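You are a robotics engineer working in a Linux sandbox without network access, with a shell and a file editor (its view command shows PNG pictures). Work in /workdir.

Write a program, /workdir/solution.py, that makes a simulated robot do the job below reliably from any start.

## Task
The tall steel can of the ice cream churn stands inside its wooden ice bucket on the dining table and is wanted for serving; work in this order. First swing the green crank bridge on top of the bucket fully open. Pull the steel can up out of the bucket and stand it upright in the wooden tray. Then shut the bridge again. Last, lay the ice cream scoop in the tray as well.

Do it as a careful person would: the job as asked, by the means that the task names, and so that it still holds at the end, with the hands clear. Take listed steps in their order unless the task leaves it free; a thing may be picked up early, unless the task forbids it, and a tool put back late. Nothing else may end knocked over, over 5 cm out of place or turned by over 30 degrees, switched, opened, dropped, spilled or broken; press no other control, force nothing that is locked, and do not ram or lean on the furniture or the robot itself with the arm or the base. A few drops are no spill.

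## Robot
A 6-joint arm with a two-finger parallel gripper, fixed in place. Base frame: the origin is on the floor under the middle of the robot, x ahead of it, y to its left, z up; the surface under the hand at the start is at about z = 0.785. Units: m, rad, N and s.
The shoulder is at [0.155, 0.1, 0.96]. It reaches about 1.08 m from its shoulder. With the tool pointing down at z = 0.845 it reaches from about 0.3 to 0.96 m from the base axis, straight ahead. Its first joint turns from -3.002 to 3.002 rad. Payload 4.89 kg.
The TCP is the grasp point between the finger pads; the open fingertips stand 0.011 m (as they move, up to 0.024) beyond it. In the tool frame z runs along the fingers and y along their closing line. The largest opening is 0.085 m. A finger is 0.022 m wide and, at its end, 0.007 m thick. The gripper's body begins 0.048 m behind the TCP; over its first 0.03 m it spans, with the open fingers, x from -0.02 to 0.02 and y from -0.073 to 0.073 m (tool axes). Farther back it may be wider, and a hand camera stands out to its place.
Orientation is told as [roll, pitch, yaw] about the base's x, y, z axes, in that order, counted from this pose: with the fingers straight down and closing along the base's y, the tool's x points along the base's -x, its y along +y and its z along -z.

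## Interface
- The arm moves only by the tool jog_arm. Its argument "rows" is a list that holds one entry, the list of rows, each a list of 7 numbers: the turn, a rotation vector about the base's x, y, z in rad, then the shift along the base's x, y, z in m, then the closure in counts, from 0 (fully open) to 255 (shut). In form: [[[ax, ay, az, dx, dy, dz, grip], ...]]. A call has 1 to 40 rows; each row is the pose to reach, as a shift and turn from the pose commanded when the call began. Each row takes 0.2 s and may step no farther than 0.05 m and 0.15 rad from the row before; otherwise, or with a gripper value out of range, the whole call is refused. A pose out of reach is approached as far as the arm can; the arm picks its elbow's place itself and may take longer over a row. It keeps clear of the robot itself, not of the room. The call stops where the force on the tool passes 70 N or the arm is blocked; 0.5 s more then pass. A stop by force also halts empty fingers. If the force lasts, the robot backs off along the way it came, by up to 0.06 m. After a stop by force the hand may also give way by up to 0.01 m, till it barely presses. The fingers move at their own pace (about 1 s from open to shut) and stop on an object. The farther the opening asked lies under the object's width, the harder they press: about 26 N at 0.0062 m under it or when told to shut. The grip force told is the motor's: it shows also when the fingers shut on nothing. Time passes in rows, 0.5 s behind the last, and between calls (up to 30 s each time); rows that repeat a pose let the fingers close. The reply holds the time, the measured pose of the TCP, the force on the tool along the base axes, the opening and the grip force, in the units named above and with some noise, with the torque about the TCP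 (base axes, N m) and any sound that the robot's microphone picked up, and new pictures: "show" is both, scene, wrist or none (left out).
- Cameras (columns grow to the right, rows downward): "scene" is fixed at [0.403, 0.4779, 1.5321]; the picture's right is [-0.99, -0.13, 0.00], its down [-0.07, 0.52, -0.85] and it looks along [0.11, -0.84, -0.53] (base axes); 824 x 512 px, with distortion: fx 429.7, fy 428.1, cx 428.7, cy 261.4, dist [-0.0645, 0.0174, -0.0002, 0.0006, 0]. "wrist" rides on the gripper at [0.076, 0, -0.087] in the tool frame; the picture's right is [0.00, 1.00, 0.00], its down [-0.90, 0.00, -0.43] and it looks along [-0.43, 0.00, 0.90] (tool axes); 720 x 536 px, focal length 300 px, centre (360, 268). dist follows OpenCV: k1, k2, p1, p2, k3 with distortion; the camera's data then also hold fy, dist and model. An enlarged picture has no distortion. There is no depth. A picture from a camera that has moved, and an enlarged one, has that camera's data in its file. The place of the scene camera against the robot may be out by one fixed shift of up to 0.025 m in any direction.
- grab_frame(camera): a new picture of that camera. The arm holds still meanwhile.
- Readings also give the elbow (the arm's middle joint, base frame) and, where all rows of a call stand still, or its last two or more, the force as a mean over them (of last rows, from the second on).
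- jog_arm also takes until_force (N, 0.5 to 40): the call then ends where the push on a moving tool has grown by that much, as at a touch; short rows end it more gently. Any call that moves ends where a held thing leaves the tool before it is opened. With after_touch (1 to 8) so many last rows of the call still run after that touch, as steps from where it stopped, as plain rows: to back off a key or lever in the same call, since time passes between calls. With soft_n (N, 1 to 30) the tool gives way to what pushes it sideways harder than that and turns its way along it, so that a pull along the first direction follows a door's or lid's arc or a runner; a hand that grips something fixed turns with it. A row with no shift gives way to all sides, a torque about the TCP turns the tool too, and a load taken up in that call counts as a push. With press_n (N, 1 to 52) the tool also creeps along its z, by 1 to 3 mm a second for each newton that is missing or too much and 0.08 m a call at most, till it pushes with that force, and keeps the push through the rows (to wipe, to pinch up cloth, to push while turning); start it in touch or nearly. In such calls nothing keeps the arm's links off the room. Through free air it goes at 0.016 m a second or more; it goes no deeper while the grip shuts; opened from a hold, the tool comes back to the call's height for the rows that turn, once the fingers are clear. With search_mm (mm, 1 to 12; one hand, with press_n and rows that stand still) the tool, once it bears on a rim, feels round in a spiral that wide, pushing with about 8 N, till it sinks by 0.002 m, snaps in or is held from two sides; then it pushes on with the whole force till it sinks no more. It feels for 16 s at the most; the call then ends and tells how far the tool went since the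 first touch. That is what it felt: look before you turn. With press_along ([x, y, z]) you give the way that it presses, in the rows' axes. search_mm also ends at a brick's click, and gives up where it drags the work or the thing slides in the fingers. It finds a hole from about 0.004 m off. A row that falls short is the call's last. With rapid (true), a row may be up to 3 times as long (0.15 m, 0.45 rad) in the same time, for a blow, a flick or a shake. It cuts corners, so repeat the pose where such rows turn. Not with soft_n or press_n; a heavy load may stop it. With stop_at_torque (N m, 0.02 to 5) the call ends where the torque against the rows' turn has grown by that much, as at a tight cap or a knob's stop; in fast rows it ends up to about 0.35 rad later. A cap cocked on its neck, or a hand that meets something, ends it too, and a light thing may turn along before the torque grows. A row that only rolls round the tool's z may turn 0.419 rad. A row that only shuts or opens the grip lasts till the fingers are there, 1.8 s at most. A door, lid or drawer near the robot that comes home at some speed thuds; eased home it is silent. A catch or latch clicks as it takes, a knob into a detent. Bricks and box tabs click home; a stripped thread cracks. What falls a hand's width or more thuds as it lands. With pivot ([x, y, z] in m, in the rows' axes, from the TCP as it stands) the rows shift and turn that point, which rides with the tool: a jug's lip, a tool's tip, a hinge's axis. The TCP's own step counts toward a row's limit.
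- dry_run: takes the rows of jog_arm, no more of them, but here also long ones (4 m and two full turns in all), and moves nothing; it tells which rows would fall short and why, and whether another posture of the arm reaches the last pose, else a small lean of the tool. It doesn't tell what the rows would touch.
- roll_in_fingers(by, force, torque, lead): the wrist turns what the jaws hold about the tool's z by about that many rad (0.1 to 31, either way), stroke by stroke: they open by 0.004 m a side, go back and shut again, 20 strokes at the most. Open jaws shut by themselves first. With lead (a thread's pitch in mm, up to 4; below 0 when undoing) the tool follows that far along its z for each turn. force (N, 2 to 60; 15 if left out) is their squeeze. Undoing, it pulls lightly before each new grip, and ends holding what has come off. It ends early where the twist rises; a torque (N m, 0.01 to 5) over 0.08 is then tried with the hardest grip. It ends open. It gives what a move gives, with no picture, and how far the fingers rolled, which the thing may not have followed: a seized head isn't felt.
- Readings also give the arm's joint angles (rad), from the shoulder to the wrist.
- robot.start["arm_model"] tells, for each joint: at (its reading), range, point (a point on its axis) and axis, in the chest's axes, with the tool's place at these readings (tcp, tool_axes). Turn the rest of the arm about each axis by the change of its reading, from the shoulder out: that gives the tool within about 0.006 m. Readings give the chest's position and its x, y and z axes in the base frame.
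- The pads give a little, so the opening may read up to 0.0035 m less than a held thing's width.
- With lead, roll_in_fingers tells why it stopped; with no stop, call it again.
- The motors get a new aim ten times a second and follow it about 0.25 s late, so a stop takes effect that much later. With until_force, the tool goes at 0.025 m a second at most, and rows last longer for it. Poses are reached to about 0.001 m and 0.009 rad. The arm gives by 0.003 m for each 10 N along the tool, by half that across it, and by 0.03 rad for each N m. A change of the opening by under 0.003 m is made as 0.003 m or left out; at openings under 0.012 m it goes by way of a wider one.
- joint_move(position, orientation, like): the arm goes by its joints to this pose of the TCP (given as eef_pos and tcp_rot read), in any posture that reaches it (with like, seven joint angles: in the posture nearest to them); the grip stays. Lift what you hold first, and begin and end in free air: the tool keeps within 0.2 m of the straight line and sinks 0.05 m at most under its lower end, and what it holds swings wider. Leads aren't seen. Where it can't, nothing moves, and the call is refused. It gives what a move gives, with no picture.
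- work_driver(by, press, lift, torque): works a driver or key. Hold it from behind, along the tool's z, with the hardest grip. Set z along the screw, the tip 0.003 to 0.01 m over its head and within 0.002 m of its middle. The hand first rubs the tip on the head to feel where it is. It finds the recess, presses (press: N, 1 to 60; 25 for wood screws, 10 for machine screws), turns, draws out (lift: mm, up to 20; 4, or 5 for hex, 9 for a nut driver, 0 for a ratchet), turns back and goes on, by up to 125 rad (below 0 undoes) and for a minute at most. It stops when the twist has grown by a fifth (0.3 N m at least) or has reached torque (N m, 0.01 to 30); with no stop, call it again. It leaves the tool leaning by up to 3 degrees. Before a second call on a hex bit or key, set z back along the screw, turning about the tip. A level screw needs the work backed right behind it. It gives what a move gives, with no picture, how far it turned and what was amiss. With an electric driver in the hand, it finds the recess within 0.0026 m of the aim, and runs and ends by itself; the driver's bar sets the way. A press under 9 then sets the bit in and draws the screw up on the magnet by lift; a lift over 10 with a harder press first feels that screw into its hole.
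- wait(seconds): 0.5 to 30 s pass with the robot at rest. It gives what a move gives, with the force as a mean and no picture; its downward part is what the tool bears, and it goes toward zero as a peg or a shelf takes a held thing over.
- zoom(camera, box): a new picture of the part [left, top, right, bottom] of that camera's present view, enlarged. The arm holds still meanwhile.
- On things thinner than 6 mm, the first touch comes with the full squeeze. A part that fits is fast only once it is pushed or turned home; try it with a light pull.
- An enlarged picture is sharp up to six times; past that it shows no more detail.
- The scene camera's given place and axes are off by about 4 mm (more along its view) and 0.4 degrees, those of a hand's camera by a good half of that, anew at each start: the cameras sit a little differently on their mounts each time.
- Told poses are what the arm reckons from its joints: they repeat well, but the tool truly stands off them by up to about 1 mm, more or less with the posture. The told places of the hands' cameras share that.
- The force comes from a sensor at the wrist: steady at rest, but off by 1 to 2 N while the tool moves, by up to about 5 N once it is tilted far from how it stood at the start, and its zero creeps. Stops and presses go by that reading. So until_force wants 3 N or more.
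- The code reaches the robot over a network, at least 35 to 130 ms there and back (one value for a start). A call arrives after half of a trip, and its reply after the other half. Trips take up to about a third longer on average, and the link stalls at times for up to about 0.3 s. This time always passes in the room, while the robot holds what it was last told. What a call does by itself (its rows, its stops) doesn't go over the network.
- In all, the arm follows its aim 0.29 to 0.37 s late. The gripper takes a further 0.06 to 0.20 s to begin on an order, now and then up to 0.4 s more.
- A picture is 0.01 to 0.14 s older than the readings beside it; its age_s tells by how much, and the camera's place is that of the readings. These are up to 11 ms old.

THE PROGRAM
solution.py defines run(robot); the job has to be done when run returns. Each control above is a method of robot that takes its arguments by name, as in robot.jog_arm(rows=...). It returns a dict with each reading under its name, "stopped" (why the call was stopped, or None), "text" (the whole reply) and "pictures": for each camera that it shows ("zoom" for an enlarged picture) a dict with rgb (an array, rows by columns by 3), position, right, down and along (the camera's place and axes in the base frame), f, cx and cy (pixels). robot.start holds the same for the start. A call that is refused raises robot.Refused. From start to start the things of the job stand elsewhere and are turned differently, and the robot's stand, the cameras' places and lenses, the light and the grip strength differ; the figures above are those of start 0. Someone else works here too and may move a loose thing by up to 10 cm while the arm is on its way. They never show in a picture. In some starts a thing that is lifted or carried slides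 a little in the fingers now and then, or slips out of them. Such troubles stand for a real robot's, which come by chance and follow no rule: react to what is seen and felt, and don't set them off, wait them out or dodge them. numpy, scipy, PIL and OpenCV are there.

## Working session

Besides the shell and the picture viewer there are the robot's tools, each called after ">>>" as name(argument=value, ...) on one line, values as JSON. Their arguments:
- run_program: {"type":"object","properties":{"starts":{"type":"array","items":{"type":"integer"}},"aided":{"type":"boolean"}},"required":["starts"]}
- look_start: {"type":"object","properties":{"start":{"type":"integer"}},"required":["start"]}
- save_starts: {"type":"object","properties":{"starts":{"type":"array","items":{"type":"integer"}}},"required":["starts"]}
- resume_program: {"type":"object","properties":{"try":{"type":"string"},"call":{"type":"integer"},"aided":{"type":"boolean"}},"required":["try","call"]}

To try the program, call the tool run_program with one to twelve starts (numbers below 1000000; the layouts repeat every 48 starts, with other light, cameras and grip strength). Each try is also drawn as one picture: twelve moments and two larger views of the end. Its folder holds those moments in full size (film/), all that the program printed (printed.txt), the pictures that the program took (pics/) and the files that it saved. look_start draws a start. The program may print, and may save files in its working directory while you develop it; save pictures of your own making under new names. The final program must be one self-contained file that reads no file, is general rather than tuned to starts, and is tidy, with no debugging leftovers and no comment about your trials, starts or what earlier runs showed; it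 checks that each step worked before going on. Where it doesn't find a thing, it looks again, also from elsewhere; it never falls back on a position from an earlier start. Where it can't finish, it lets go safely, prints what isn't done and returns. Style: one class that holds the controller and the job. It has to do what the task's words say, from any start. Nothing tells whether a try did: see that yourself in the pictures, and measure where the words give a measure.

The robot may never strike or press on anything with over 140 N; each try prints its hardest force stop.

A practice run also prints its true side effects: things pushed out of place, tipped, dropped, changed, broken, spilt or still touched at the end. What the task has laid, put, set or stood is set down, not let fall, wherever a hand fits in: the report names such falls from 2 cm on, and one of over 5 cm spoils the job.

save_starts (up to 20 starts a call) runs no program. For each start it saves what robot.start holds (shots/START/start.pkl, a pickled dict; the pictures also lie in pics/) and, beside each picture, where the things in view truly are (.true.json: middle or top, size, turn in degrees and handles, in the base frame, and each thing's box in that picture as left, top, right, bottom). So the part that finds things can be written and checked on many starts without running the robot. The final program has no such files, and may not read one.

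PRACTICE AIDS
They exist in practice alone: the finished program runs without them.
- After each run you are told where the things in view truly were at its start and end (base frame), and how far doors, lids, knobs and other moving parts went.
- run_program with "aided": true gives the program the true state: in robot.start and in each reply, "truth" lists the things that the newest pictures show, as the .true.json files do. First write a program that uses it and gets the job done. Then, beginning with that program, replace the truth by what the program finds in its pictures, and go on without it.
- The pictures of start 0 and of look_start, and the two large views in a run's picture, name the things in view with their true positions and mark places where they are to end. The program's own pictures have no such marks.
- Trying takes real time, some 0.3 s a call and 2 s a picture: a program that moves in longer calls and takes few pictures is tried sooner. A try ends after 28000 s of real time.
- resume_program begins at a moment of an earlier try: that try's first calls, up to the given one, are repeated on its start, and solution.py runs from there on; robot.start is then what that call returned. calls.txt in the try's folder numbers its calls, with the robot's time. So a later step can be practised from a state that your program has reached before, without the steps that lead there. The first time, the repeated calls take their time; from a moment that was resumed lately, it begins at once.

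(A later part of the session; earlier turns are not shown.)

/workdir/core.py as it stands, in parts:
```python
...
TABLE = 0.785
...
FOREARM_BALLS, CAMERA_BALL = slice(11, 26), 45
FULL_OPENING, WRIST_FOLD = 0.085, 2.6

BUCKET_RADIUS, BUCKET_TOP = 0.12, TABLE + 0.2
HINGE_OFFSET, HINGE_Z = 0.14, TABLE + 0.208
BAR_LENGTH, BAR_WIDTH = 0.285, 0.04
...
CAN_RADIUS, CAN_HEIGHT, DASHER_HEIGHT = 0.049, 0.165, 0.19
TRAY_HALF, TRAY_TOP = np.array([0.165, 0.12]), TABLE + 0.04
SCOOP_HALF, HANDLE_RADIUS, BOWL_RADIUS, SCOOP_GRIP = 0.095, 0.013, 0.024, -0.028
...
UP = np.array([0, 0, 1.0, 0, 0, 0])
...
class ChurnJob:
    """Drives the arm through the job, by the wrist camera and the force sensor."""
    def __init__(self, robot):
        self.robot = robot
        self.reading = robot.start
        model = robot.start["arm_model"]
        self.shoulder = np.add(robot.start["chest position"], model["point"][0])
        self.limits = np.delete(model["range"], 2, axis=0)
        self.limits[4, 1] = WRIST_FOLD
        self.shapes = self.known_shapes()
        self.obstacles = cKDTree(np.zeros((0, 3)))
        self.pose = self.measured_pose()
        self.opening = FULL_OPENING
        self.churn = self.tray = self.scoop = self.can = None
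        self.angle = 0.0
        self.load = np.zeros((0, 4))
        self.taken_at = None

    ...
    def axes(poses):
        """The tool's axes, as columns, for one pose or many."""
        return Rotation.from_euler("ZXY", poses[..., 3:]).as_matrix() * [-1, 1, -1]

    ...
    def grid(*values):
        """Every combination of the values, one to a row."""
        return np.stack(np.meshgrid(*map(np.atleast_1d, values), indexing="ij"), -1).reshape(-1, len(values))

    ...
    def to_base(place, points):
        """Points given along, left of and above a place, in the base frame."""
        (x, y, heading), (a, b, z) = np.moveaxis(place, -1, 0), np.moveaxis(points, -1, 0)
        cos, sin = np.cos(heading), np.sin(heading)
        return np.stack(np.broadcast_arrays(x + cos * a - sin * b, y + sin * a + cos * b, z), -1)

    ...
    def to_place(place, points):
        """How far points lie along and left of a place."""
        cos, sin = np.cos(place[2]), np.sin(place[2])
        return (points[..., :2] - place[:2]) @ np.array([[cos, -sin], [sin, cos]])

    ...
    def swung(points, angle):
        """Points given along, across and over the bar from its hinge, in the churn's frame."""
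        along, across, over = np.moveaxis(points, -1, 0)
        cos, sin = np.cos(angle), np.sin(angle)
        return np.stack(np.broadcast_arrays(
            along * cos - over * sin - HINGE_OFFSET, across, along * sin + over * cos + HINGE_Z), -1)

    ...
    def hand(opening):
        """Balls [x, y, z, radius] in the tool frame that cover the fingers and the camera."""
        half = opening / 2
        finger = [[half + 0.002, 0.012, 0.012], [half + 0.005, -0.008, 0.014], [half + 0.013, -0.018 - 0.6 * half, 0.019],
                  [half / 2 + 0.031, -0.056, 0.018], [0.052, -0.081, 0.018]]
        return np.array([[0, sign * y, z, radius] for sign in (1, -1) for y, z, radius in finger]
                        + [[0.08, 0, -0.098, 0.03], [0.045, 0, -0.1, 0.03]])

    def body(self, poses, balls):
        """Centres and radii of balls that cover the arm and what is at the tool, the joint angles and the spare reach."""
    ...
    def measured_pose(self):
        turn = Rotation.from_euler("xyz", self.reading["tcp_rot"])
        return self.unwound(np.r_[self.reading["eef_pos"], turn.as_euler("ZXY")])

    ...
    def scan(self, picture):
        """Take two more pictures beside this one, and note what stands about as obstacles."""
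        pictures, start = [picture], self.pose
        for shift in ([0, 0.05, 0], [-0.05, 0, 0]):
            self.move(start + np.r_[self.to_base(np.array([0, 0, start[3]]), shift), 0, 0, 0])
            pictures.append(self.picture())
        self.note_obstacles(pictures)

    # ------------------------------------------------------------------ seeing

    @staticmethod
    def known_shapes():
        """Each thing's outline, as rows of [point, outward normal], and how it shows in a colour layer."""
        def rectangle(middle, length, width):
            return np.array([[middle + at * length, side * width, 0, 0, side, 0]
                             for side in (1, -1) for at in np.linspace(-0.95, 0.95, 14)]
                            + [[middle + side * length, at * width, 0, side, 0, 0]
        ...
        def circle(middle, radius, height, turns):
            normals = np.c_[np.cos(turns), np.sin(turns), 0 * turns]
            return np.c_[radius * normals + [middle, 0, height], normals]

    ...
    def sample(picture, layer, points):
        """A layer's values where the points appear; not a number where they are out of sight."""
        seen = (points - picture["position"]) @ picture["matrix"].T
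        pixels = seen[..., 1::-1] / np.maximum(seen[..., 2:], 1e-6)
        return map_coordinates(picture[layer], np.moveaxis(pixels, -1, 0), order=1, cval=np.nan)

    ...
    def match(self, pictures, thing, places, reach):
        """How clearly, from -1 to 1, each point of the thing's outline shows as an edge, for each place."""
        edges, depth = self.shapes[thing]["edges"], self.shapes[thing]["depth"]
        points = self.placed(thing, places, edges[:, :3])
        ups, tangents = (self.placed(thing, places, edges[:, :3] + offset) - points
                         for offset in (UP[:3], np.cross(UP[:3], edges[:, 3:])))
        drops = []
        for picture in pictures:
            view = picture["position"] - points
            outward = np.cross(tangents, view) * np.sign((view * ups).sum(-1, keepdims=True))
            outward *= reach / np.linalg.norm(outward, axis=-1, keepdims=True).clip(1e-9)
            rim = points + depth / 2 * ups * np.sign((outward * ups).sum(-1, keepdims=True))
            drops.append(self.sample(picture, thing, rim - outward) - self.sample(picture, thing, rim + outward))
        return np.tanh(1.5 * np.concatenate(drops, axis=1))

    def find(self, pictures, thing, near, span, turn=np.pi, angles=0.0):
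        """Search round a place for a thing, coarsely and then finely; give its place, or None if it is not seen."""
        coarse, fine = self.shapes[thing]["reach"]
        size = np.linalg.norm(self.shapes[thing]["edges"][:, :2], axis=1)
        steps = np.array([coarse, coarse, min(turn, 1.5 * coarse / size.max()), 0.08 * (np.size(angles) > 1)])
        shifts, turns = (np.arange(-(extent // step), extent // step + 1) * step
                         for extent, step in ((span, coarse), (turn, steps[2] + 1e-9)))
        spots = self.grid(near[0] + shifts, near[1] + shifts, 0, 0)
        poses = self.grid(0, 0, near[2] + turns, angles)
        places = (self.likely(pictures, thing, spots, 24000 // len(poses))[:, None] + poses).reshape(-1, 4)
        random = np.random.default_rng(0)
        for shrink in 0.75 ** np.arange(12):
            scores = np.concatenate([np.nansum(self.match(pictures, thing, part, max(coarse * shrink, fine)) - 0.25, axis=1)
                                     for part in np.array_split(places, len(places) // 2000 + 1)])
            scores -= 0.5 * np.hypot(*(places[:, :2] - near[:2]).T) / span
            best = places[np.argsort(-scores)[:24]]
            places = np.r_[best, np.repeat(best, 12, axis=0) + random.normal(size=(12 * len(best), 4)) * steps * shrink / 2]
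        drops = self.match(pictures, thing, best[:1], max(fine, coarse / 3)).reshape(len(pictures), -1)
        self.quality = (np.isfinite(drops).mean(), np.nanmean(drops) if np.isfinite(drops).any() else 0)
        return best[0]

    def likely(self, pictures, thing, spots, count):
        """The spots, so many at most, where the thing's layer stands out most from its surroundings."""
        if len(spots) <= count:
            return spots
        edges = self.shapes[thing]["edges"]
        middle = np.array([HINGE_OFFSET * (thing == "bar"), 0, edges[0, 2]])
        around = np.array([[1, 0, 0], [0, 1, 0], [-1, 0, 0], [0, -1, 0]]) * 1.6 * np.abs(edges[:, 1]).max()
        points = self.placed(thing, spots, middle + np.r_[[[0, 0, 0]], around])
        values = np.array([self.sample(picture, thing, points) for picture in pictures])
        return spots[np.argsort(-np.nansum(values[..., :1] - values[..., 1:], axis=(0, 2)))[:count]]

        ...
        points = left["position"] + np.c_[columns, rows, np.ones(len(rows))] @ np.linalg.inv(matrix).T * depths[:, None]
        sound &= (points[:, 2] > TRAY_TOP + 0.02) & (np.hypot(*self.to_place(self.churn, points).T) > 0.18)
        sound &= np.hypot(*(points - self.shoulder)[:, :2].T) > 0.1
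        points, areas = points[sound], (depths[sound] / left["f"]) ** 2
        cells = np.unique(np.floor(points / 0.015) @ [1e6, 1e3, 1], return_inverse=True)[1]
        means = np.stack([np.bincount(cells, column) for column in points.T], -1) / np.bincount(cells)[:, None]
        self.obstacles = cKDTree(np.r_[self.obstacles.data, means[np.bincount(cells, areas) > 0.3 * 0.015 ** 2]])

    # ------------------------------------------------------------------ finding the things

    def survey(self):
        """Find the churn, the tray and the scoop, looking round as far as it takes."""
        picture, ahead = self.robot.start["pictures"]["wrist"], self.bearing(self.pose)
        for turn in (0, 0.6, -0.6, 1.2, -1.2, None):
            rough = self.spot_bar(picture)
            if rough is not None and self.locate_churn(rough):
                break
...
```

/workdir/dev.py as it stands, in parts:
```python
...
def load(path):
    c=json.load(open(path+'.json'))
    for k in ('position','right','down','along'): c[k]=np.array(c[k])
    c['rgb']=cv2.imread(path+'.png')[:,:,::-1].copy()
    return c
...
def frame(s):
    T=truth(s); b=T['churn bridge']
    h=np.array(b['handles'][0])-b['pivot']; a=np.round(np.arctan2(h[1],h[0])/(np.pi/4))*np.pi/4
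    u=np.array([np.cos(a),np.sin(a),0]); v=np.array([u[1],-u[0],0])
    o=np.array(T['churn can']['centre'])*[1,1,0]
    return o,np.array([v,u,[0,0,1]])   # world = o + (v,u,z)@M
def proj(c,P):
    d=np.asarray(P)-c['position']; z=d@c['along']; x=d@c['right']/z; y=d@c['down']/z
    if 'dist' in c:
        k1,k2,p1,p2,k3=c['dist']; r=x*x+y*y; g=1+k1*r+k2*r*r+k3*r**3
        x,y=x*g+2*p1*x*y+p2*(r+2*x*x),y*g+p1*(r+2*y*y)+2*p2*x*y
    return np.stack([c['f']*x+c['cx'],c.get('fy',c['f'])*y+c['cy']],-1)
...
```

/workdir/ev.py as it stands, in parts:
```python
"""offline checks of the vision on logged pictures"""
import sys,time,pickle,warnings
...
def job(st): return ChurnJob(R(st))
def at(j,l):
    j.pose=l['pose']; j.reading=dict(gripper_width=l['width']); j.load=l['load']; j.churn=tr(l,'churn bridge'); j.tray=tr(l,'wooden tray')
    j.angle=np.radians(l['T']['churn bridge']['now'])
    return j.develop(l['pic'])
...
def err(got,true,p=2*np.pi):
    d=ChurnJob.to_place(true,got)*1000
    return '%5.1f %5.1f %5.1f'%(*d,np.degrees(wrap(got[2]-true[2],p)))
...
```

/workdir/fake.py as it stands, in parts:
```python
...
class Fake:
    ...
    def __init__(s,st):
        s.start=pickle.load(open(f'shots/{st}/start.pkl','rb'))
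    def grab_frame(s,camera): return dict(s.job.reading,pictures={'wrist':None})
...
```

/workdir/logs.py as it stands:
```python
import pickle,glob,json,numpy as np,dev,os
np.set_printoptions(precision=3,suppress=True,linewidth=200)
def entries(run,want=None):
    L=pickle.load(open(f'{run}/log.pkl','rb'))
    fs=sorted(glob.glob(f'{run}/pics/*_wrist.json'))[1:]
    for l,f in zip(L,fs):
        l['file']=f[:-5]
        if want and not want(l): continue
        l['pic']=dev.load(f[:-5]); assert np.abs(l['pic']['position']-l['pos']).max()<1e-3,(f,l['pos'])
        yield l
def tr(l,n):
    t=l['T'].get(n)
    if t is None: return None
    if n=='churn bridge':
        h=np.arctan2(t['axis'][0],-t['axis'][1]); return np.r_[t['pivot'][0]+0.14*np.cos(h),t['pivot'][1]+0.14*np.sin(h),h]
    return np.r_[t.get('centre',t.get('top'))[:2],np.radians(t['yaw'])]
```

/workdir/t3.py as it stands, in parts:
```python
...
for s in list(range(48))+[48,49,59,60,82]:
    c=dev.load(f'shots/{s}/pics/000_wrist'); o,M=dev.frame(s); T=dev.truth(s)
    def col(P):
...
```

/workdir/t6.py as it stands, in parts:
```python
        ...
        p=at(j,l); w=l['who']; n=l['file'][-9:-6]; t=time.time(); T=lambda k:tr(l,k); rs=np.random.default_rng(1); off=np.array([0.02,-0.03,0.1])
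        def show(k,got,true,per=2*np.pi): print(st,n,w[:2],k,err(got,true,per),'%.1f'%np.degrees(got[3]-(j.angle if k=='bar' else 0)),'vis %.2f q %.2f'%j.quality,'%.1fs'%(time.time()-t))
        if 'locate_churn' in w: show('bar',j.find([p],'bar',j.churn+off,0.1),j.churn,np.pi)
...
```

View /workdir/m1.png

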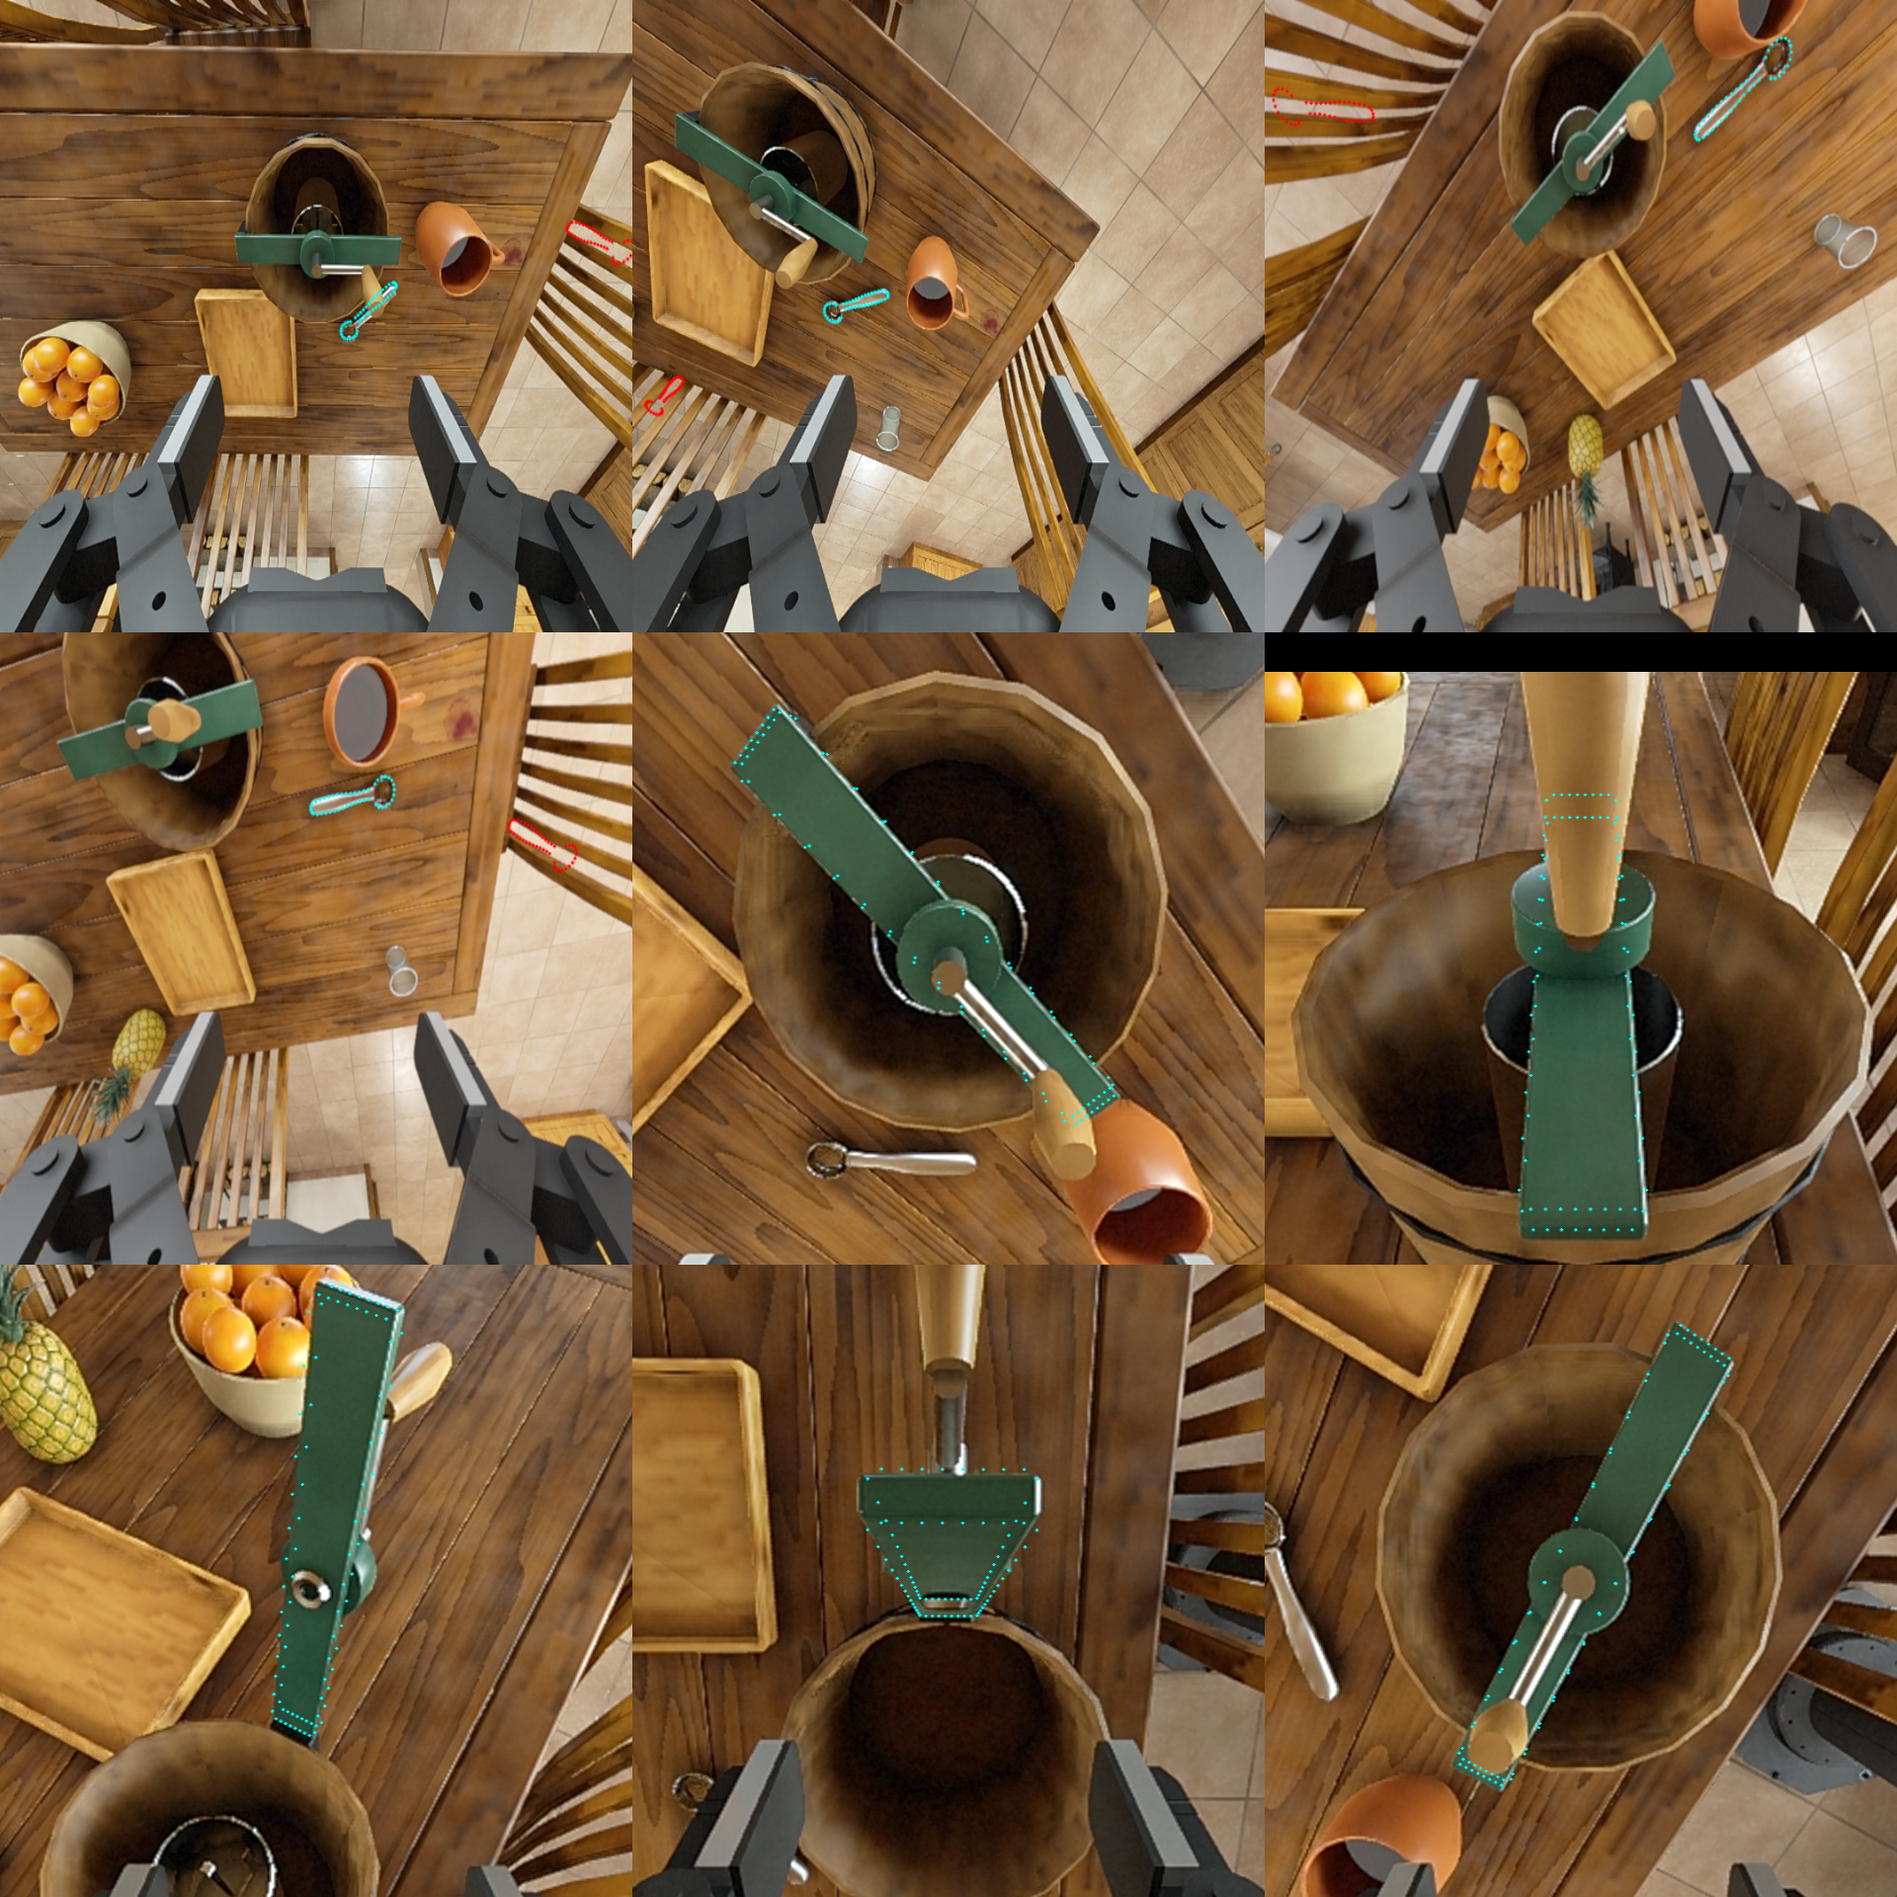

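```bash
cd /workdir && cat > t8.py <<'E'
from ev import *
ims=[]
for run,st in (('runs/011_start11',11),('runs/011_start36',36)):
    j=job(st)
    for l in entries(run):
        w=l['who']
        if 'locate_can' in w or 'take_can' in w:
            p=at(j,l); c=tr(l,'churn can')
            r=np.arange(0.036,0.062,0.0002); a=np.linspace(0,2*np.pi,900)
            P=np.stack([c[0]+np.outer(r,np.cos(a)),c[1]+np.outer(r,np.sin(a)),0*np.outer(r,a)+0.959],-1)
            q=(dev.proj(p,P)-.5).astype(np.float32); im=cv2.remap(p['rgb'][...,::-1],q[...,0],q[...,1],cv2.INTER_CUBIC); im=(255*(im/255.)**0.5).astype(np.uint8)
            for rr in (0.045,0.05): im[int((rr-0.036)/0.0002),::6]=(255,255,0)
            ims.append(im)
cv2.imwrite('m1.png',np.vstack(ims))
E
python t8.py
```

```text
(no output)
```

View /workdir/m1.png

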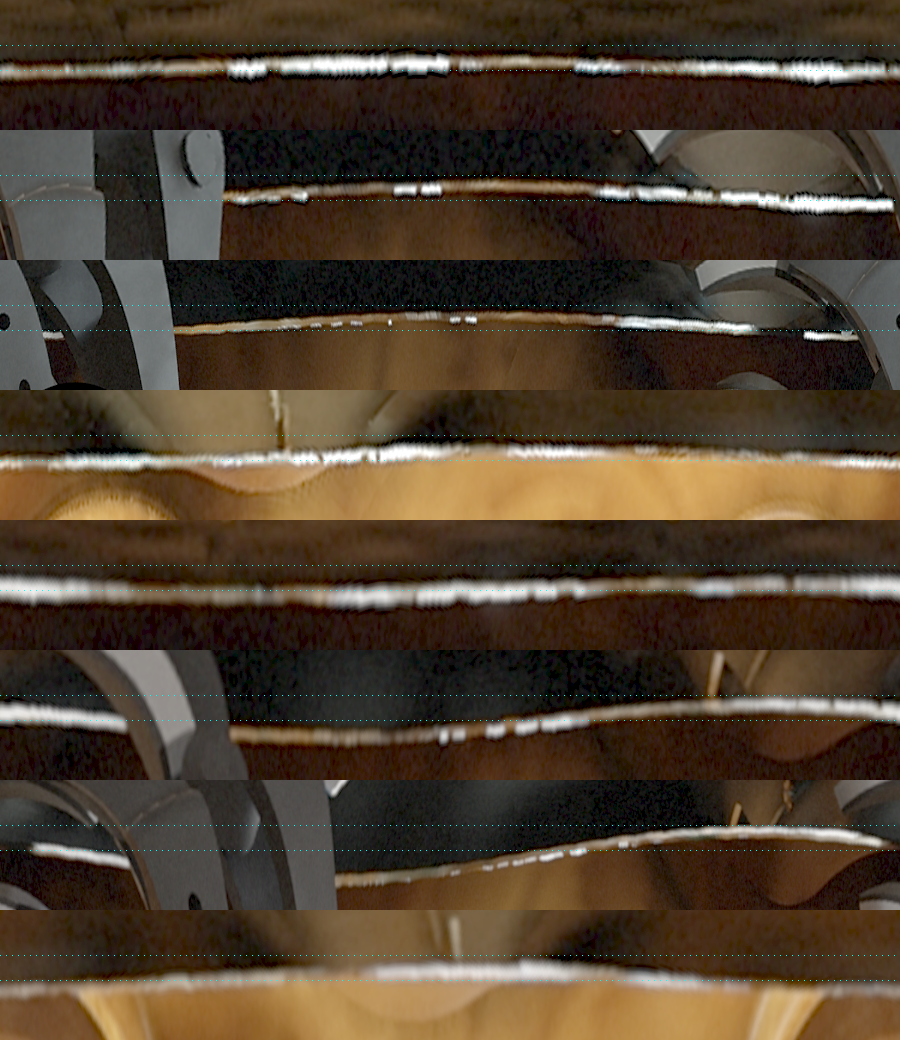

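```bash
cd /workdir && cat > t9.py <<'E'
import dev,cv2,numpy as np
np.set_printoptions(precision=2,suppress=True,linewidth=200)
def edge(s):
    p=dev.load(f'shots/{s}/pics/000_wrist'); r,g,b=np.moveaxis(cv2.GaussianBlur(p['rgb'].astype(np.float32),(0,0),1),-1,0)+8
    return np.clip(np.log(b/r)/0.3+1.5,0,1)
S=list(range(50))+[59,60,82]
E=np.array([edge(s) for s in S]); M=np.median(E,0); out=[]
for s,e in zip(S,E):
    d=[]
    for (y0,y1,x0,x1) in ((300,380,170,270),(300,380,450,550),(465,500,280,440)):
        R=cv2.matchTemplate(e[y0-20:y1+20,x0-20:x1+20],M[y0:y1,x0:x1],cv2.TM_SQDIFF); y,x=np.unravel_index(R.argmin(),R.shape); d+=[x-20,y-20]
    out.append(d)
out=np.array(out); print(out.T); print(np.median(np.abs(out),0)*1.48, S[36],out[36],out[11])
E
python t9.py
```

```text
[[ -3   6   4   8   5  10   3   2   3   4   2   4  -8  -4   3  -2  -5   2  10   6  -8   4   0   1   2  -3   1  -3   3   7  -3   3  -3  -3  -9 -13   1  -5  -5 -12   8  -6 -17   0   5  -2  -4   3   2
    4   9   1  -3]
 [ -2  -6  -5  -1  -4 -16   0   2  -5  -7   4  -1  13   2 -10  -1  -2   0  -9   7   2  -2   1  -2 -15   1   7  -6  -2  -5  -2  -5  -2  -1   0  18   6   3   1   4  -5  -3  -4   1   2   3   4   0   7
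   -5 -10   0   1]
 [-10   1   0   4   6   3  17   4   2   3   9   3 -10  -3  -1  -1  -1  -6  -5  13  15   2   8  -9  -7   4  -3  -5  -4   7  -4   1 -10  19  -7 -11   9  -7  -1  -8  -3  -7  -8   4   0   2  -2  -1  20
    1  13 -17  -7]
 [ -1  -4  -5  -1  -2 -10  20   2  -6  -4   8   3   3   3  -3  -4   0   2  -8   6  20  -2   1  -3 -14   1   9  -7  -4  -1  -3   4  -1  20  -1  20   7   1  -2   4  -1  -3  -3   4   2   1   4   0  15
   -4   3   1   1]
 [-12   6   4   9   6   9   0   1   6   7   9   1 -20  -4  -5   0  -6  -4   2  11   2   3   9 -20  -9   0  -4  -4  -1   8  -3  -2  -8  -6 -14 -20   5  -6  -6 -16   1  -9 -16   0   2   1  -5   4  13
    6  10 -20  -6]
 [-10 -15  -9  -7  -3  -3  -1  19   1 -13  20   9  14   6 -18  -1   1  -6 -20  14  14  -6  12   8   0   0  14 -11  -2 -11  -6 -20 -11   6   9  16  20   1  13   6 -14   5   2   7  -1  16   8  -5  11
  -10  20   2   0]]
[ 5.92  4.44  7.4   4.44  8.88 13.32] 36 [ 1  6  9  7  5 20] [ 4 -1  3  3  1  9]
```

```bash
cd /workdir && cat > vis.txt <<'E'
    # ------------------------------------------------------------------ seeing

    @staticmethod
    def known_shapes():
        """For each thing: its outline as rows of [point, outward normal], its thickness, and how to search for it."""
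        def sides(alongs, halves, height=0.0):
            return [[along, side * half, height, 0, side, 0] for side in (1, -1) for along, half in np.broadcast(alongs, halves)]

        def ends(alongs, acrosses, height=0.0):
            return [[along, across, height, side, 0, 0] for side, along in zip((1, -1), alongs) for across in acrosses]

        def arc(middle, radius, height, turns):
            normals = np.c_[np.cos(turns), np.sin(turns), 0 * turns]
            return np.c_[radius * normals + [middle, 0, height], normals]

        bar = np.r_[sides(np.r_[0.01:0.1:7j, 0.18:0.275:7j], BAR_WIDTH / 2), ends((0.286, -0.004), np.r_[-0.015:0.015:6j])]
        length, width = TRAY_HALF + 0.01
        tray = np.r_[sides(np.r_[-0.95:0.95:14j] * length, width), ends((length, -length), np.r_[-0.9:0.9:10j] * width)]
        along = np.r_[-0.08:0.04:13j]
        scoop = np.r_[sides(along, np.interp(along, [-0.08, -0.04, 0.02], [0.011, 0.013, 0.0075]), HANDLE_RADIUS),
                      arc(0.011 - SCOOP_HALF, 0.01, HANDLE_RADIUS, np.r_[2.2:4.1:5j]),
                      arc(SCOOP_HALF - BOWL_RADIUS, BOWL_RADIUS, 2 * HANDLE_RADIUS, np.r_[-2.4:2.4:15j])]
        rim = arc(0, CAN_RADIUS - 0.0012, CAN_HEIGHT, np.r_[0:6.2:60j]) * [1, 1, 1, -1, -1, 1]
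        pads = np.r_[np.array(sides(np.r_[-0.008:0.008:6j], FULL_OPENING / 2, 0.011)) * [1, 1, 1, 1, -1, 1],
                     ends([0.011], np.r_[0.044:0.048:4j, -0.044:-0.048:4j], 0.011)]
        return {"bar": dict(edges=bar, depth=0.012, steps=(0.015, 0.08, 0.08), finest=0.002, least=0.3),
                "tray": dict(edges=tray + [0, 0, 0.02, 0, 0, 0], depth=0.04, steps=(0.02, 0.14, 0), finest=0.004, least=0.5),
                "scoop": dict(edges=scoop, depth=0, steps=(0.006, 0.1, 0), finest=0.0025, least=0.4),
                "can": dict(edges=rim, depth=0, steps=(0.0025, 0, 0.005), finest=0.0013, least=0.6),
                "fingertips": dict(edges=pads, depth=0, steps=(0.0015, 0, 0.002), finest=0.0006, least=0.4)}

    def develop(self, picture):
        """Add the camera's matrix and, for each thing, a colour layer that is blank behind the robot and its load."""
        pose = self.measured_pose()
        position = picture["position"] + self.axes(pose) @ self.mount_error
        lens = np.array([[picture["f"], 0, picture["cx"] - 0.5], [0, picture["f"], picture["cy"] - 0.5], [0, 0, 1]])
        matrix = lens @ np.array([picture["right"], picture["down"], picture["along"]])
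        rows, columns = picture["rgb"].shape[:2]
        rays = self.grid(np.r_[1.5:columns:4], np.r_[1.5:rows:4], 1) @ np.linalg.inv(matrix).T
        centres, radii = self.body(pose[None], np.r_[self.hand(self.reading["gripper_width"]), self.load])[:2]
        centres = centres[0] - position
        grazing = (centres ** 2).sum(1) - (1.15 * radii) ** 2
        hidden = rays @ centres[grazing > 0].T > np.outer(np.linalg.norm(rays, axis=1), np.sqrt(grazing[grazing > 0]))
        blank = np.where(hidden.any(1), np.nan, 0).reshape(len(np.r_[1.5:columns:4]), -1).T
        blank = cv2.resize(blank.astype(np.float32), (columns, rows), interpolation=cv2.INTER_NEAREST)
        red, green, blue = np.moveaxis(cv2.GaussianBlur(picture["rgb"].astype(np.float32), (0, 0), 0.7), -1, 0) + 8
        steel = np.log(blue / red) / 0.5
        return dict(picture, position=position, pose=pose, lens=lens, matrix=matrix, blank=blank,
                    fingertips=steel.clip(max=0), scoop=steel + blank, can=np.log(green + blue) / 0.9 + blank,
                    bar=np.clip(np.log(green / np.maximum(red, blue)) / 0.2, 0, 1) + blank,
                    tray=np.log(np.maximum(green - blue, 0) + 10) / 0.6 + blank)

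    @staticmethod
    def sample(picture, layer, points):
        """A layer's values where the points appear; not a number where they are out of sight."""
        seen = (points - picture["position"]) @ picture["matrix"].T
        pixels = seen[..., 1::-1] / np.maximum(seen[..., 2:], 1e-6)
        return map_coordinates(picture[layer], np.moveaxis(pixels, -1, 0), order=1, cval=np.nan)

    def placed(self, thing, places, points):
        """A thing's points for each of its places. These end with the bar's angle, or with a rise off the ground."""
        if thing == "bar":
            return self.to_base(places[:, None, :3], self.swung(points, places[:, 3:]))
        ground = {"fingertips": 0.0, "tray": TABLE}[thing] if thing in ("fingertips", "tray") else self.ground(places)
        return self.to_base(places[:, None, :3], points) + (ground + places[:, 3])[:, None, None] * UP[:3]

    def match(self, pictures, thing, places, reach):
        """How clearly, from -1 to 1, each point of the thing's outline shows as an edge, for each place."""
        edges, depth = self.shapes[thing]["edges"], self.shapes[thing]["depth"]
        points = self.placed(thing, places, edges[:, :3])
        ups, tangents = (self.placed(thing, places, edges[:, :3] + offset) - points
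                         for offset in (UP[:3], np.cross(UP[:3], edges[:, 3:])))
        drops = []
        for picture in pictures:
            view = picture["position"] - points
            outward = np.cross(tangents, view) * np.sign((view * ups).sum(-1, keepdims=True))
            outward *= reach / np.linalg.norm(outward, axis=-1, keepdims=True).clip(1e-9)
            rim = points + depth / 2 * ups * np.sign((outward * ups).sum(-1, keepdims=True))
            drops.append(self.sample(picture, thing, rim - outward) - self.sample(picture, thing, rim + outward))
        return np.tanh(1.5 * np.concatenate(drops, axis=1))

    def likely(self, pictures, thing, spots, count):
        """The spots, so many at most, where the thing's layer stands out most from its surroundings."""
        edges = self.shapes[thing]["edges"]
        around = 1.6 * edges[:, 1].max() * np.array([[0, 0, 0], [1, 0, 0], [0, 1, 0], [-1, 0, 0], [0, -1, 0]])
        points = self.placed(thing, spots, around + [HINGE_OFFSET * (thing == "bar"), 0, edges[0, 2]])
        values = np.array([self.sample(picture, thing, points) for picture in pictures])
        return spots[np.argsort(-np.nansum(values[..., :1] - values[..., 1:], axis=(0, 2)))[:count]]

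    def find(self, pictures, thing, near, span, turn=0.0, extras=(0.0,)):
        """Search round a place for a thing, coarsely and then finely; give its place, or None if it is not seen."""
        shape, near = self.shapes[thing], np.r_[near[:3], extras[0]]
        steps = np.array(shape["steps"])[[0, 0, 1, 2]] * [1, 1, turn > 0, len(extras) > 1]
        shifts, turns = (step * np.r_[-(extent // step):extent // step + 1] if step else 0
                         for extent, step in ((span, steps[0]), (turn, steps[2])))
        spots, attitudes = self.grid(near[0] + shifts, near[1] + shifts, 0, 0), self.grid(0, 0, near[2] + turns, extras)
        if turn > 1:
            spots = self.likely(pictures, thing, spots, 24000 // len(attitudes))
        places, random = (spots[:, None] + attitudes).reshape(-1, 4), np.random.default_rng(0)
        for shrink in 0.75 ** np.arange(12):
            reach = max(steps[0] * shrink, shape["finest"])
            scores = np.concatenate([np.nansum(self.match(pictures, thing, part, reach) - 0.25, axis=1)
                                     for part in np.array_split(places, len(places) // 2000 + 1)])
            scores -= np.tanh(np.abs(places - near) / steps.clip(1e-9)) @ [0.5, 0.5, 2 * (turn < 1), 2 * (thing == "bar")]
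            best = places[np.argsort(-scores)[:24]]
            places = np.r_[best, np.repeat(best, 12, axis=0) + random.normal(size=(12 * len(best), 4)) * steps * shrink / 2]
        drops = self.match(pictures, thing, best[:1], max(steps[0] / 3, shape["finest"]))
        seen = drops[np.isfinite(drops)]
        self.quality = (len(seen) / len(shape["edges"]), seen.mean() if len(seen) else 0, best[0])
        return best[0] if len(seen) > 0.25 * len(shape["edges"]) and seen.mean() > shape["least"] else None

    def calibrate(self, pictures):
        """Learn how the camera sits on its mount from where the open fingertips show."""
        in_hand = [dict(picture, position=(picture["position"] - picture["pose"][:3]) @ self.axes(picture["pose"]),
                        matrix=picture["matrix"] @ self.axes(picture["pose"])) for picture in pictures]
        found = self.find(in_hand, "fingertips", np.zeros(3), 0.011, extras=np.r_[0, -0.012:0.012:13j])
        if found is not None:
            self.mount_error = -found[[0, 1, 3]]

    def measure_depth(self, left, right):
        """Note what stands up from the table in two pictures taken side by side, and blank it in the scoop's layer."""
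        base = right["position"] - left["position"]
        across = base / np.linalg.norm(base)
        down = np.cross(left["along"], across)
        matrix = left["lens"] @ np.array([across, down, np.cross(across, down)])

        def level(picture, layer):
            return cv2.warpPerspective(picture[layer], matrix @ np.linalg.inv(picture["matrix"]), picture[layer].shape[1::-1])

        matcher = cv2.StereoSGBM_create(0, 112, 5, P1=300, P2=2400, uniquenessRatio=10, disp12MaxDiff=1,
                                        speckleWindowSize=150, speckleRange=2)
        shifts = matcher.compute(*(np.pad(level(picture, "rgb"), ((0, 0), (112, 0), (0, 0))) for picture in (left, right)))
        shifts = shifts[:, 112:] / 16
        rows, columns = np.indices(shifts.shape)
        partners = np.round(columns - shifts.clip(0)).astype(int).clip(0)
        sound = (shifts > 5) & (partners > 8) & np.isfinite(level(left, "blank") + level(right, "blank")[rows, partners])
        depths = left["f"] * np.linalg.norm(base) / shifts.clip(1)
        points = left["position"] + np.dstack([columns, rows, np.ones_like(rows)]) @ np.linalg.inv(matrix).T * depths[..., None]
        on_table = sound & (np.abs(points[..., 2] - TABLE - 0.01) < 0.035)
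        left["scoop"][cv2.GaussianBlur(on_table.astype(np.float32), (0, 0), 8) < 0.45] = np.nan
        sound &= (points[..., 2] > TRAY_TOP + 0.02) & (np.linalg.norm((points - self.shoulder)[..., :2], axis=-1) > 0.1)
        cells = np.unique(np.floor(points[sound] / CELL) @ [1e6, 1e3, 1], return_inverse=True)[1]
        means = np.stack([np.bincount(cells, column) for column in points[sound].T], -1) / np.bincount(cells)[:, None]
        self.cloud = np.r_[self.cloud, means[np.bincount(cells, (depths[sound] / left["f"]) ** 2) > 0.3 * CELL ** 2]]
        apart = np.inf if self.churn is None else np.linalg.norm(self.to_place(self.churn, self.cloud), axis=1)
        self.obstacles = cKDTree(self.cloud[np.broadcast_to(apart > 0.18, len(self.cloud))])

E
python - <<'E'
s=open('core.py').read()
a=s.index("    # ------------------------------------------------------------------ seeing"); b=s.index("    # ------------------------------------------------------------------ finding the things")
s=s[:a]+open('vis.txt').read()+s[b:]
s=s.replace("        self.obstacles = cKDTree(np.zeros((0, 3)))\n","        self.mount_error = np.zeros(3)\n        self.cloud = np.zeros((0, 3))\n        self.obstacles = cKDTree(self.cloud)\n")
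s=s.replace("FULL_OPENING, WRIST_FOLD = 0.085, 2.6\n","FULL_OPENING, WRIST_FOLD = 0.085, 2.6\nBASELINE, CELL = 0.06, 0.015\n")
open('core.py','w').write(s)
s=open('ev.py').read()
s=s.replace("j.pose=l['pose']; j.reading=dict(gripper_width=l['width'])","j.pose=l['pose']; j.reading=l.get('reading') or dict(gripper_width=l['width'],eef_pos=l['pose'][:3],tcp_rot=Rotation.from_euler('ZXY',l['pose'][3:]).as_euler('xyz'))")
open('ev.py','w').write(s)
E
cat > t10.py <<'E'
from ev import *
out=[];ims=[]
for st in list(range(50))+[59,60,82]:
    r=R(st); r.start=pickle.load(open(f'shots/{st}/start.pkl','rb')); j=ChurnJob(r); p=j.develop(r.start['pictures']['wrist']); j.calibrate([p]); q=j.quality
    g=j.find([j.develop(r.start['pictures']['wrist'])],'bar',j.pose,0.8,np.pi/2); o,M=dev.frame(st); t=np.r_[o[:2],np.arctan2(M[1,1],M[1,0])]
    print(st,j.mount_error*1000,'q %.2f'%q[1],'| bar',err(j.quality[2],t,np.pi),'vis %.2f q %.2f'%j.quality[:2], p['f']); out.append(j.mount_error*1000)
    if st in (0,5,13,24,35,39,42,59):
        P=j.placed('fingertips',q[2][None],j.shapes['fingertips']['edges'][:,:3])[0]@j.axes(p['pose']).T+p['pose'][:3]
        im=cv2.resize(p['rgb'][...,::-1],None,fx=2.5,fy=2.5,interpolation=cv2.INTER_CUBIC); im=(255*(im/255.)**0.7).astype(np.uint8)
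        for x in dev.proj(p,P): cv2.circle(im,tuple(int(v) for v in (x*2.5-0.5)*16),24,(255,255,0),-1,cv2.LINE_AA,4)
        ims.append(im[700:1000,450:1350])
print(np.mean(out,0),np.median(out,0),np.std(out,0))
cv2.imwrite('m1.png',np.vstack([np.hstack(ims[i:i+2]) for i in range(0,8,2)]))
E
python t10.py
```

```text
0 [ 2.08   1.778 -1.077] q 0.97 | bar   4.0   4.9  -0.4 vis 1.00 q 0.82 300.2
1 [ 0.002 -1.548 -1.686] q 0.96 | bar   2.9   4.9  -0.1 vis 1.00 q 0.87 300.2
2 [-0.625 -0.422  0.399] q 0.95 | bar   0.2   2.8   0.1 vis 0.97 q 0.90 300.2
3 [ 7.485  1.165 -7.764] q 0.77 | bar  -2.6   4.5  -0.2 vis 1.00 q 0.83 300.2
4 [-0.059 -0.583  1.733] q 0.97 | bar   2.4   5.0  -0.3 vis 1.00 q 0.80 300.2
5 [-2.632  0.345  3.314] q 0.98 | bar   0.9   3.9  -0.1 vis 1.00 q 0.87 300.2
6 [-2.954 -2.791  6.867] q 0.72 | bar  -1.5   4.2   0.4 vis 0.50 q 0.88 300.2
7 [-0.002 -1.276  4.907] q 0.98 | bar   3.2   5.3  -0.4 vis 1.00 q 0.83 300.2
8 [-1.926 -2.131  3.702] q 0.97 | bar   2.4   3.4   0.1 vis 1.00 q 0.87 300.2
9 [-0.048 -0.3   -0.102] q 0.95 | bar  -1.0   3.0   0.1 vis 1.00 q 0.90 300.2
10 [-0.006 -4.034  5.431] q 0.83 | bar  -2.5   9.1  -0.1 vis 1.00 q 0.74 300.2
11 [1.263 0.593 2.872] q 0.95 | bar   0.4   2.7  -0.1 vis 1.00 q 0.90 300.2
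12 [ 3.309 -0.107 -1.055] q 0.93 | bar   2.9   4.6  -2.2 vis 0.50 q 0.80 300.2
13 [0.028 2.538 3.188] q 0.97 | bar   0.6   3.6   0.3 vis 1.00 q 0.89 300.2
14 [ 0.003  0.509 -0.187] q 0.74 | bar  -0.9   6.7   0.6 vis 0.50 q 0.89 300.2
15 [-1.553  1.503  2.527] q 0.98 | bar   1.5   4.9   0.2 vis 1.00 q 0.81 300.2
16 [-0.003  0.494  3.742] q 0.94 | bar   0.5   1.3   0.3 vis 0.62 q 0.90 300.2
17 [ 3.479  0.573 -0.565] q 0.81 | bar   0.7   0.8  -0.3 vis 1.00 q 0.84 300.2
18 [ 0.208 -2.298 -3.802] q 0.93 | bar   2.9   5.0   0.3 vis 1.00 q 0.70 300.2
19 [ 0.477 -1.921  4.914] q 0.98 | bar   4.9   1.7  -0.1 vis 1.00 q 0.84 300.2
20 [0.025 0.835 2.634] q 0.58 | bar   1.6   1.5   0.6 vis 0.65 q 0.88 300.2
21 [ 0.     0.626 -0.435] q 0.98 | bar   1.9   3.5   0.1 vis 1.00 q 0.90 300.2
22 [-2.922 -0.577  5.289] q 0.98 | bar   2.3   4.3   0.1 vis 1.00 q 0.85 300.2
23 [ 1.707 -0.665 -2.81 ] q 0.93 | bar   7.2  -0.0  -0.1 vis 1.00 q 0.89 300.2
24 [-2.995  2.958  4.82 ] q 0.98 | bar   1.2   3.3  -0.2 vis 1.00 q 0.77 300.2
25 [-1.254  0.232  2.288] q 0.93 | bar  -1.5  -3.2   0.0 vis 1.00 q 0.77 300.2
26 [5.572 1.502 2.015] q 0.85 | bar  -1.4   2.9  -0.3 vis 1.00 q 0.90 300.2
27 [-1.816  1.436  0.743] q 0.99 | bar   2.0   3.3  -0.4 vis 1.00 q 0.77 300.2
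28 [0.008 0.399 0.989] q 0.89 | bar   1.3   1.5  -0.3 vis 1.00 q 0.74 300.2
29 [ 2.135  1.049 -5.723] q 0.76 | bar  -4.2   0.7  -0.5 vis 1.00 q 0.81 300.2
30 [-0.001  0.427  1.642] q 0.98 | bar   3.3   2.0  -0.1 vis 1.00 q 0.84 300.2
31 [ 0.317 -0.674 -2.223] q 0.96 | bar   2.8   4.6  -0.4 vis 1.00 q 0.86 300.2
32 [ 2.514  3.717 -1.83 ] q 0.96 | bar   2.3   7.1   0.2 vis 1.00 q 0.89 300.2
33 [0.    1.517 1.785] q 0.63 | bar  -0.3   4.2  -0.2 vis 0.75 q 0.88 300.2
34 [-0.696  3.391  3.08 ] q 0.96 | bar   5.5   3.0  -0.0 vis 0.82 q 0.90 300.2
35 [1.366 1.084 0.396] q 0.90 | bar   4.0   1.0  -0.1 vis 0.80 q 0.75 300.2
36 [ 0.609 -2.387  6.953] q 0.72 | bar   4.3  -1.3  -0.3 vis 1.00 q 0.75 300.2
37 [1.923 3.066 1.662] q 0.97 | bar   2.6   2.9  -0.1 vis 1.00 q 0.88 300.2
38 [-0.729  1.656  4.409] q 0.99 | bar   1.0   4.2   0.5 vis 1.00 q 0.86 300.2
39 [0.875 4.39  3.543] q 0.98 | bar   3.3  -0.7  -0.2 vis 1.00 q 0.81 300.2
40 [ 1.223 -1.507 -2.499] q 0.95 | bar   2.0   1.4   0.4 vis 0.82 q 0.89 300.2
41 [-0.37   2.518  1.293] q 0.95 | bar   0.9  -0.3  -0.0 vis 1.00 q 0.86 300.2
42 [-2.241  3.465  4.916] q 0.97 | bar   0.5   0.0   0.1 vis 1.00 q 0.83 300.2
43 [-0.002 -1.51   3.25 ] q 0.85 | bar  -2.2   1.1   0.6 vis 1.00 q 0.77 300.2
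44 [2.05  0.391 0.705] q 0.98 | bar   0.5   3.2  -0.0 vis 1.00 q 0.78 300.2
45 [ 2.086 -0.468  2.391] q 0.83 | bar   1.2   3.2   0.2 vis 1.00 q 0.79 300.2
46 [0.015 0.343 3.654] q 0.98 | bar   4.7   1.3  -0.1 vis 1.00 q 0.85 300.2
47 [1.135 0.525 1.454] q 0.97 | bar   0.1   3.8   0.1 vis 1.00 q 0.90 300.2
48 [ 0.    -3.145  3.735] q 0.95 | bar   1.9   1.1  -0.5 vis 1.00 q 0.81 300.2
49 [-1.659 -1.765  0.985] q 0.93 | bar   0.3   2.4  -0.2 vis 1.00 q 0.87 300.2
59 [-2.037 -3.121  7.123] q 0.87 | bar   1.2   5.7  -0.3 vis 1.00 q 0.88 300.2
60 [ 4.798  1.742 -4.669] q 0.83 | bar   3.7   0.2   0.0 vis 1.00 q 0.89 300.2
82 [1.516 2.435 0.267] q 0.94 | bar  80.0  63.4 -54.0 vis 0.00 q 0.00 300.2
[0.409 0.301 1.494] [0.003 0.427 1.733] [2.048 1.894 3.138]
```

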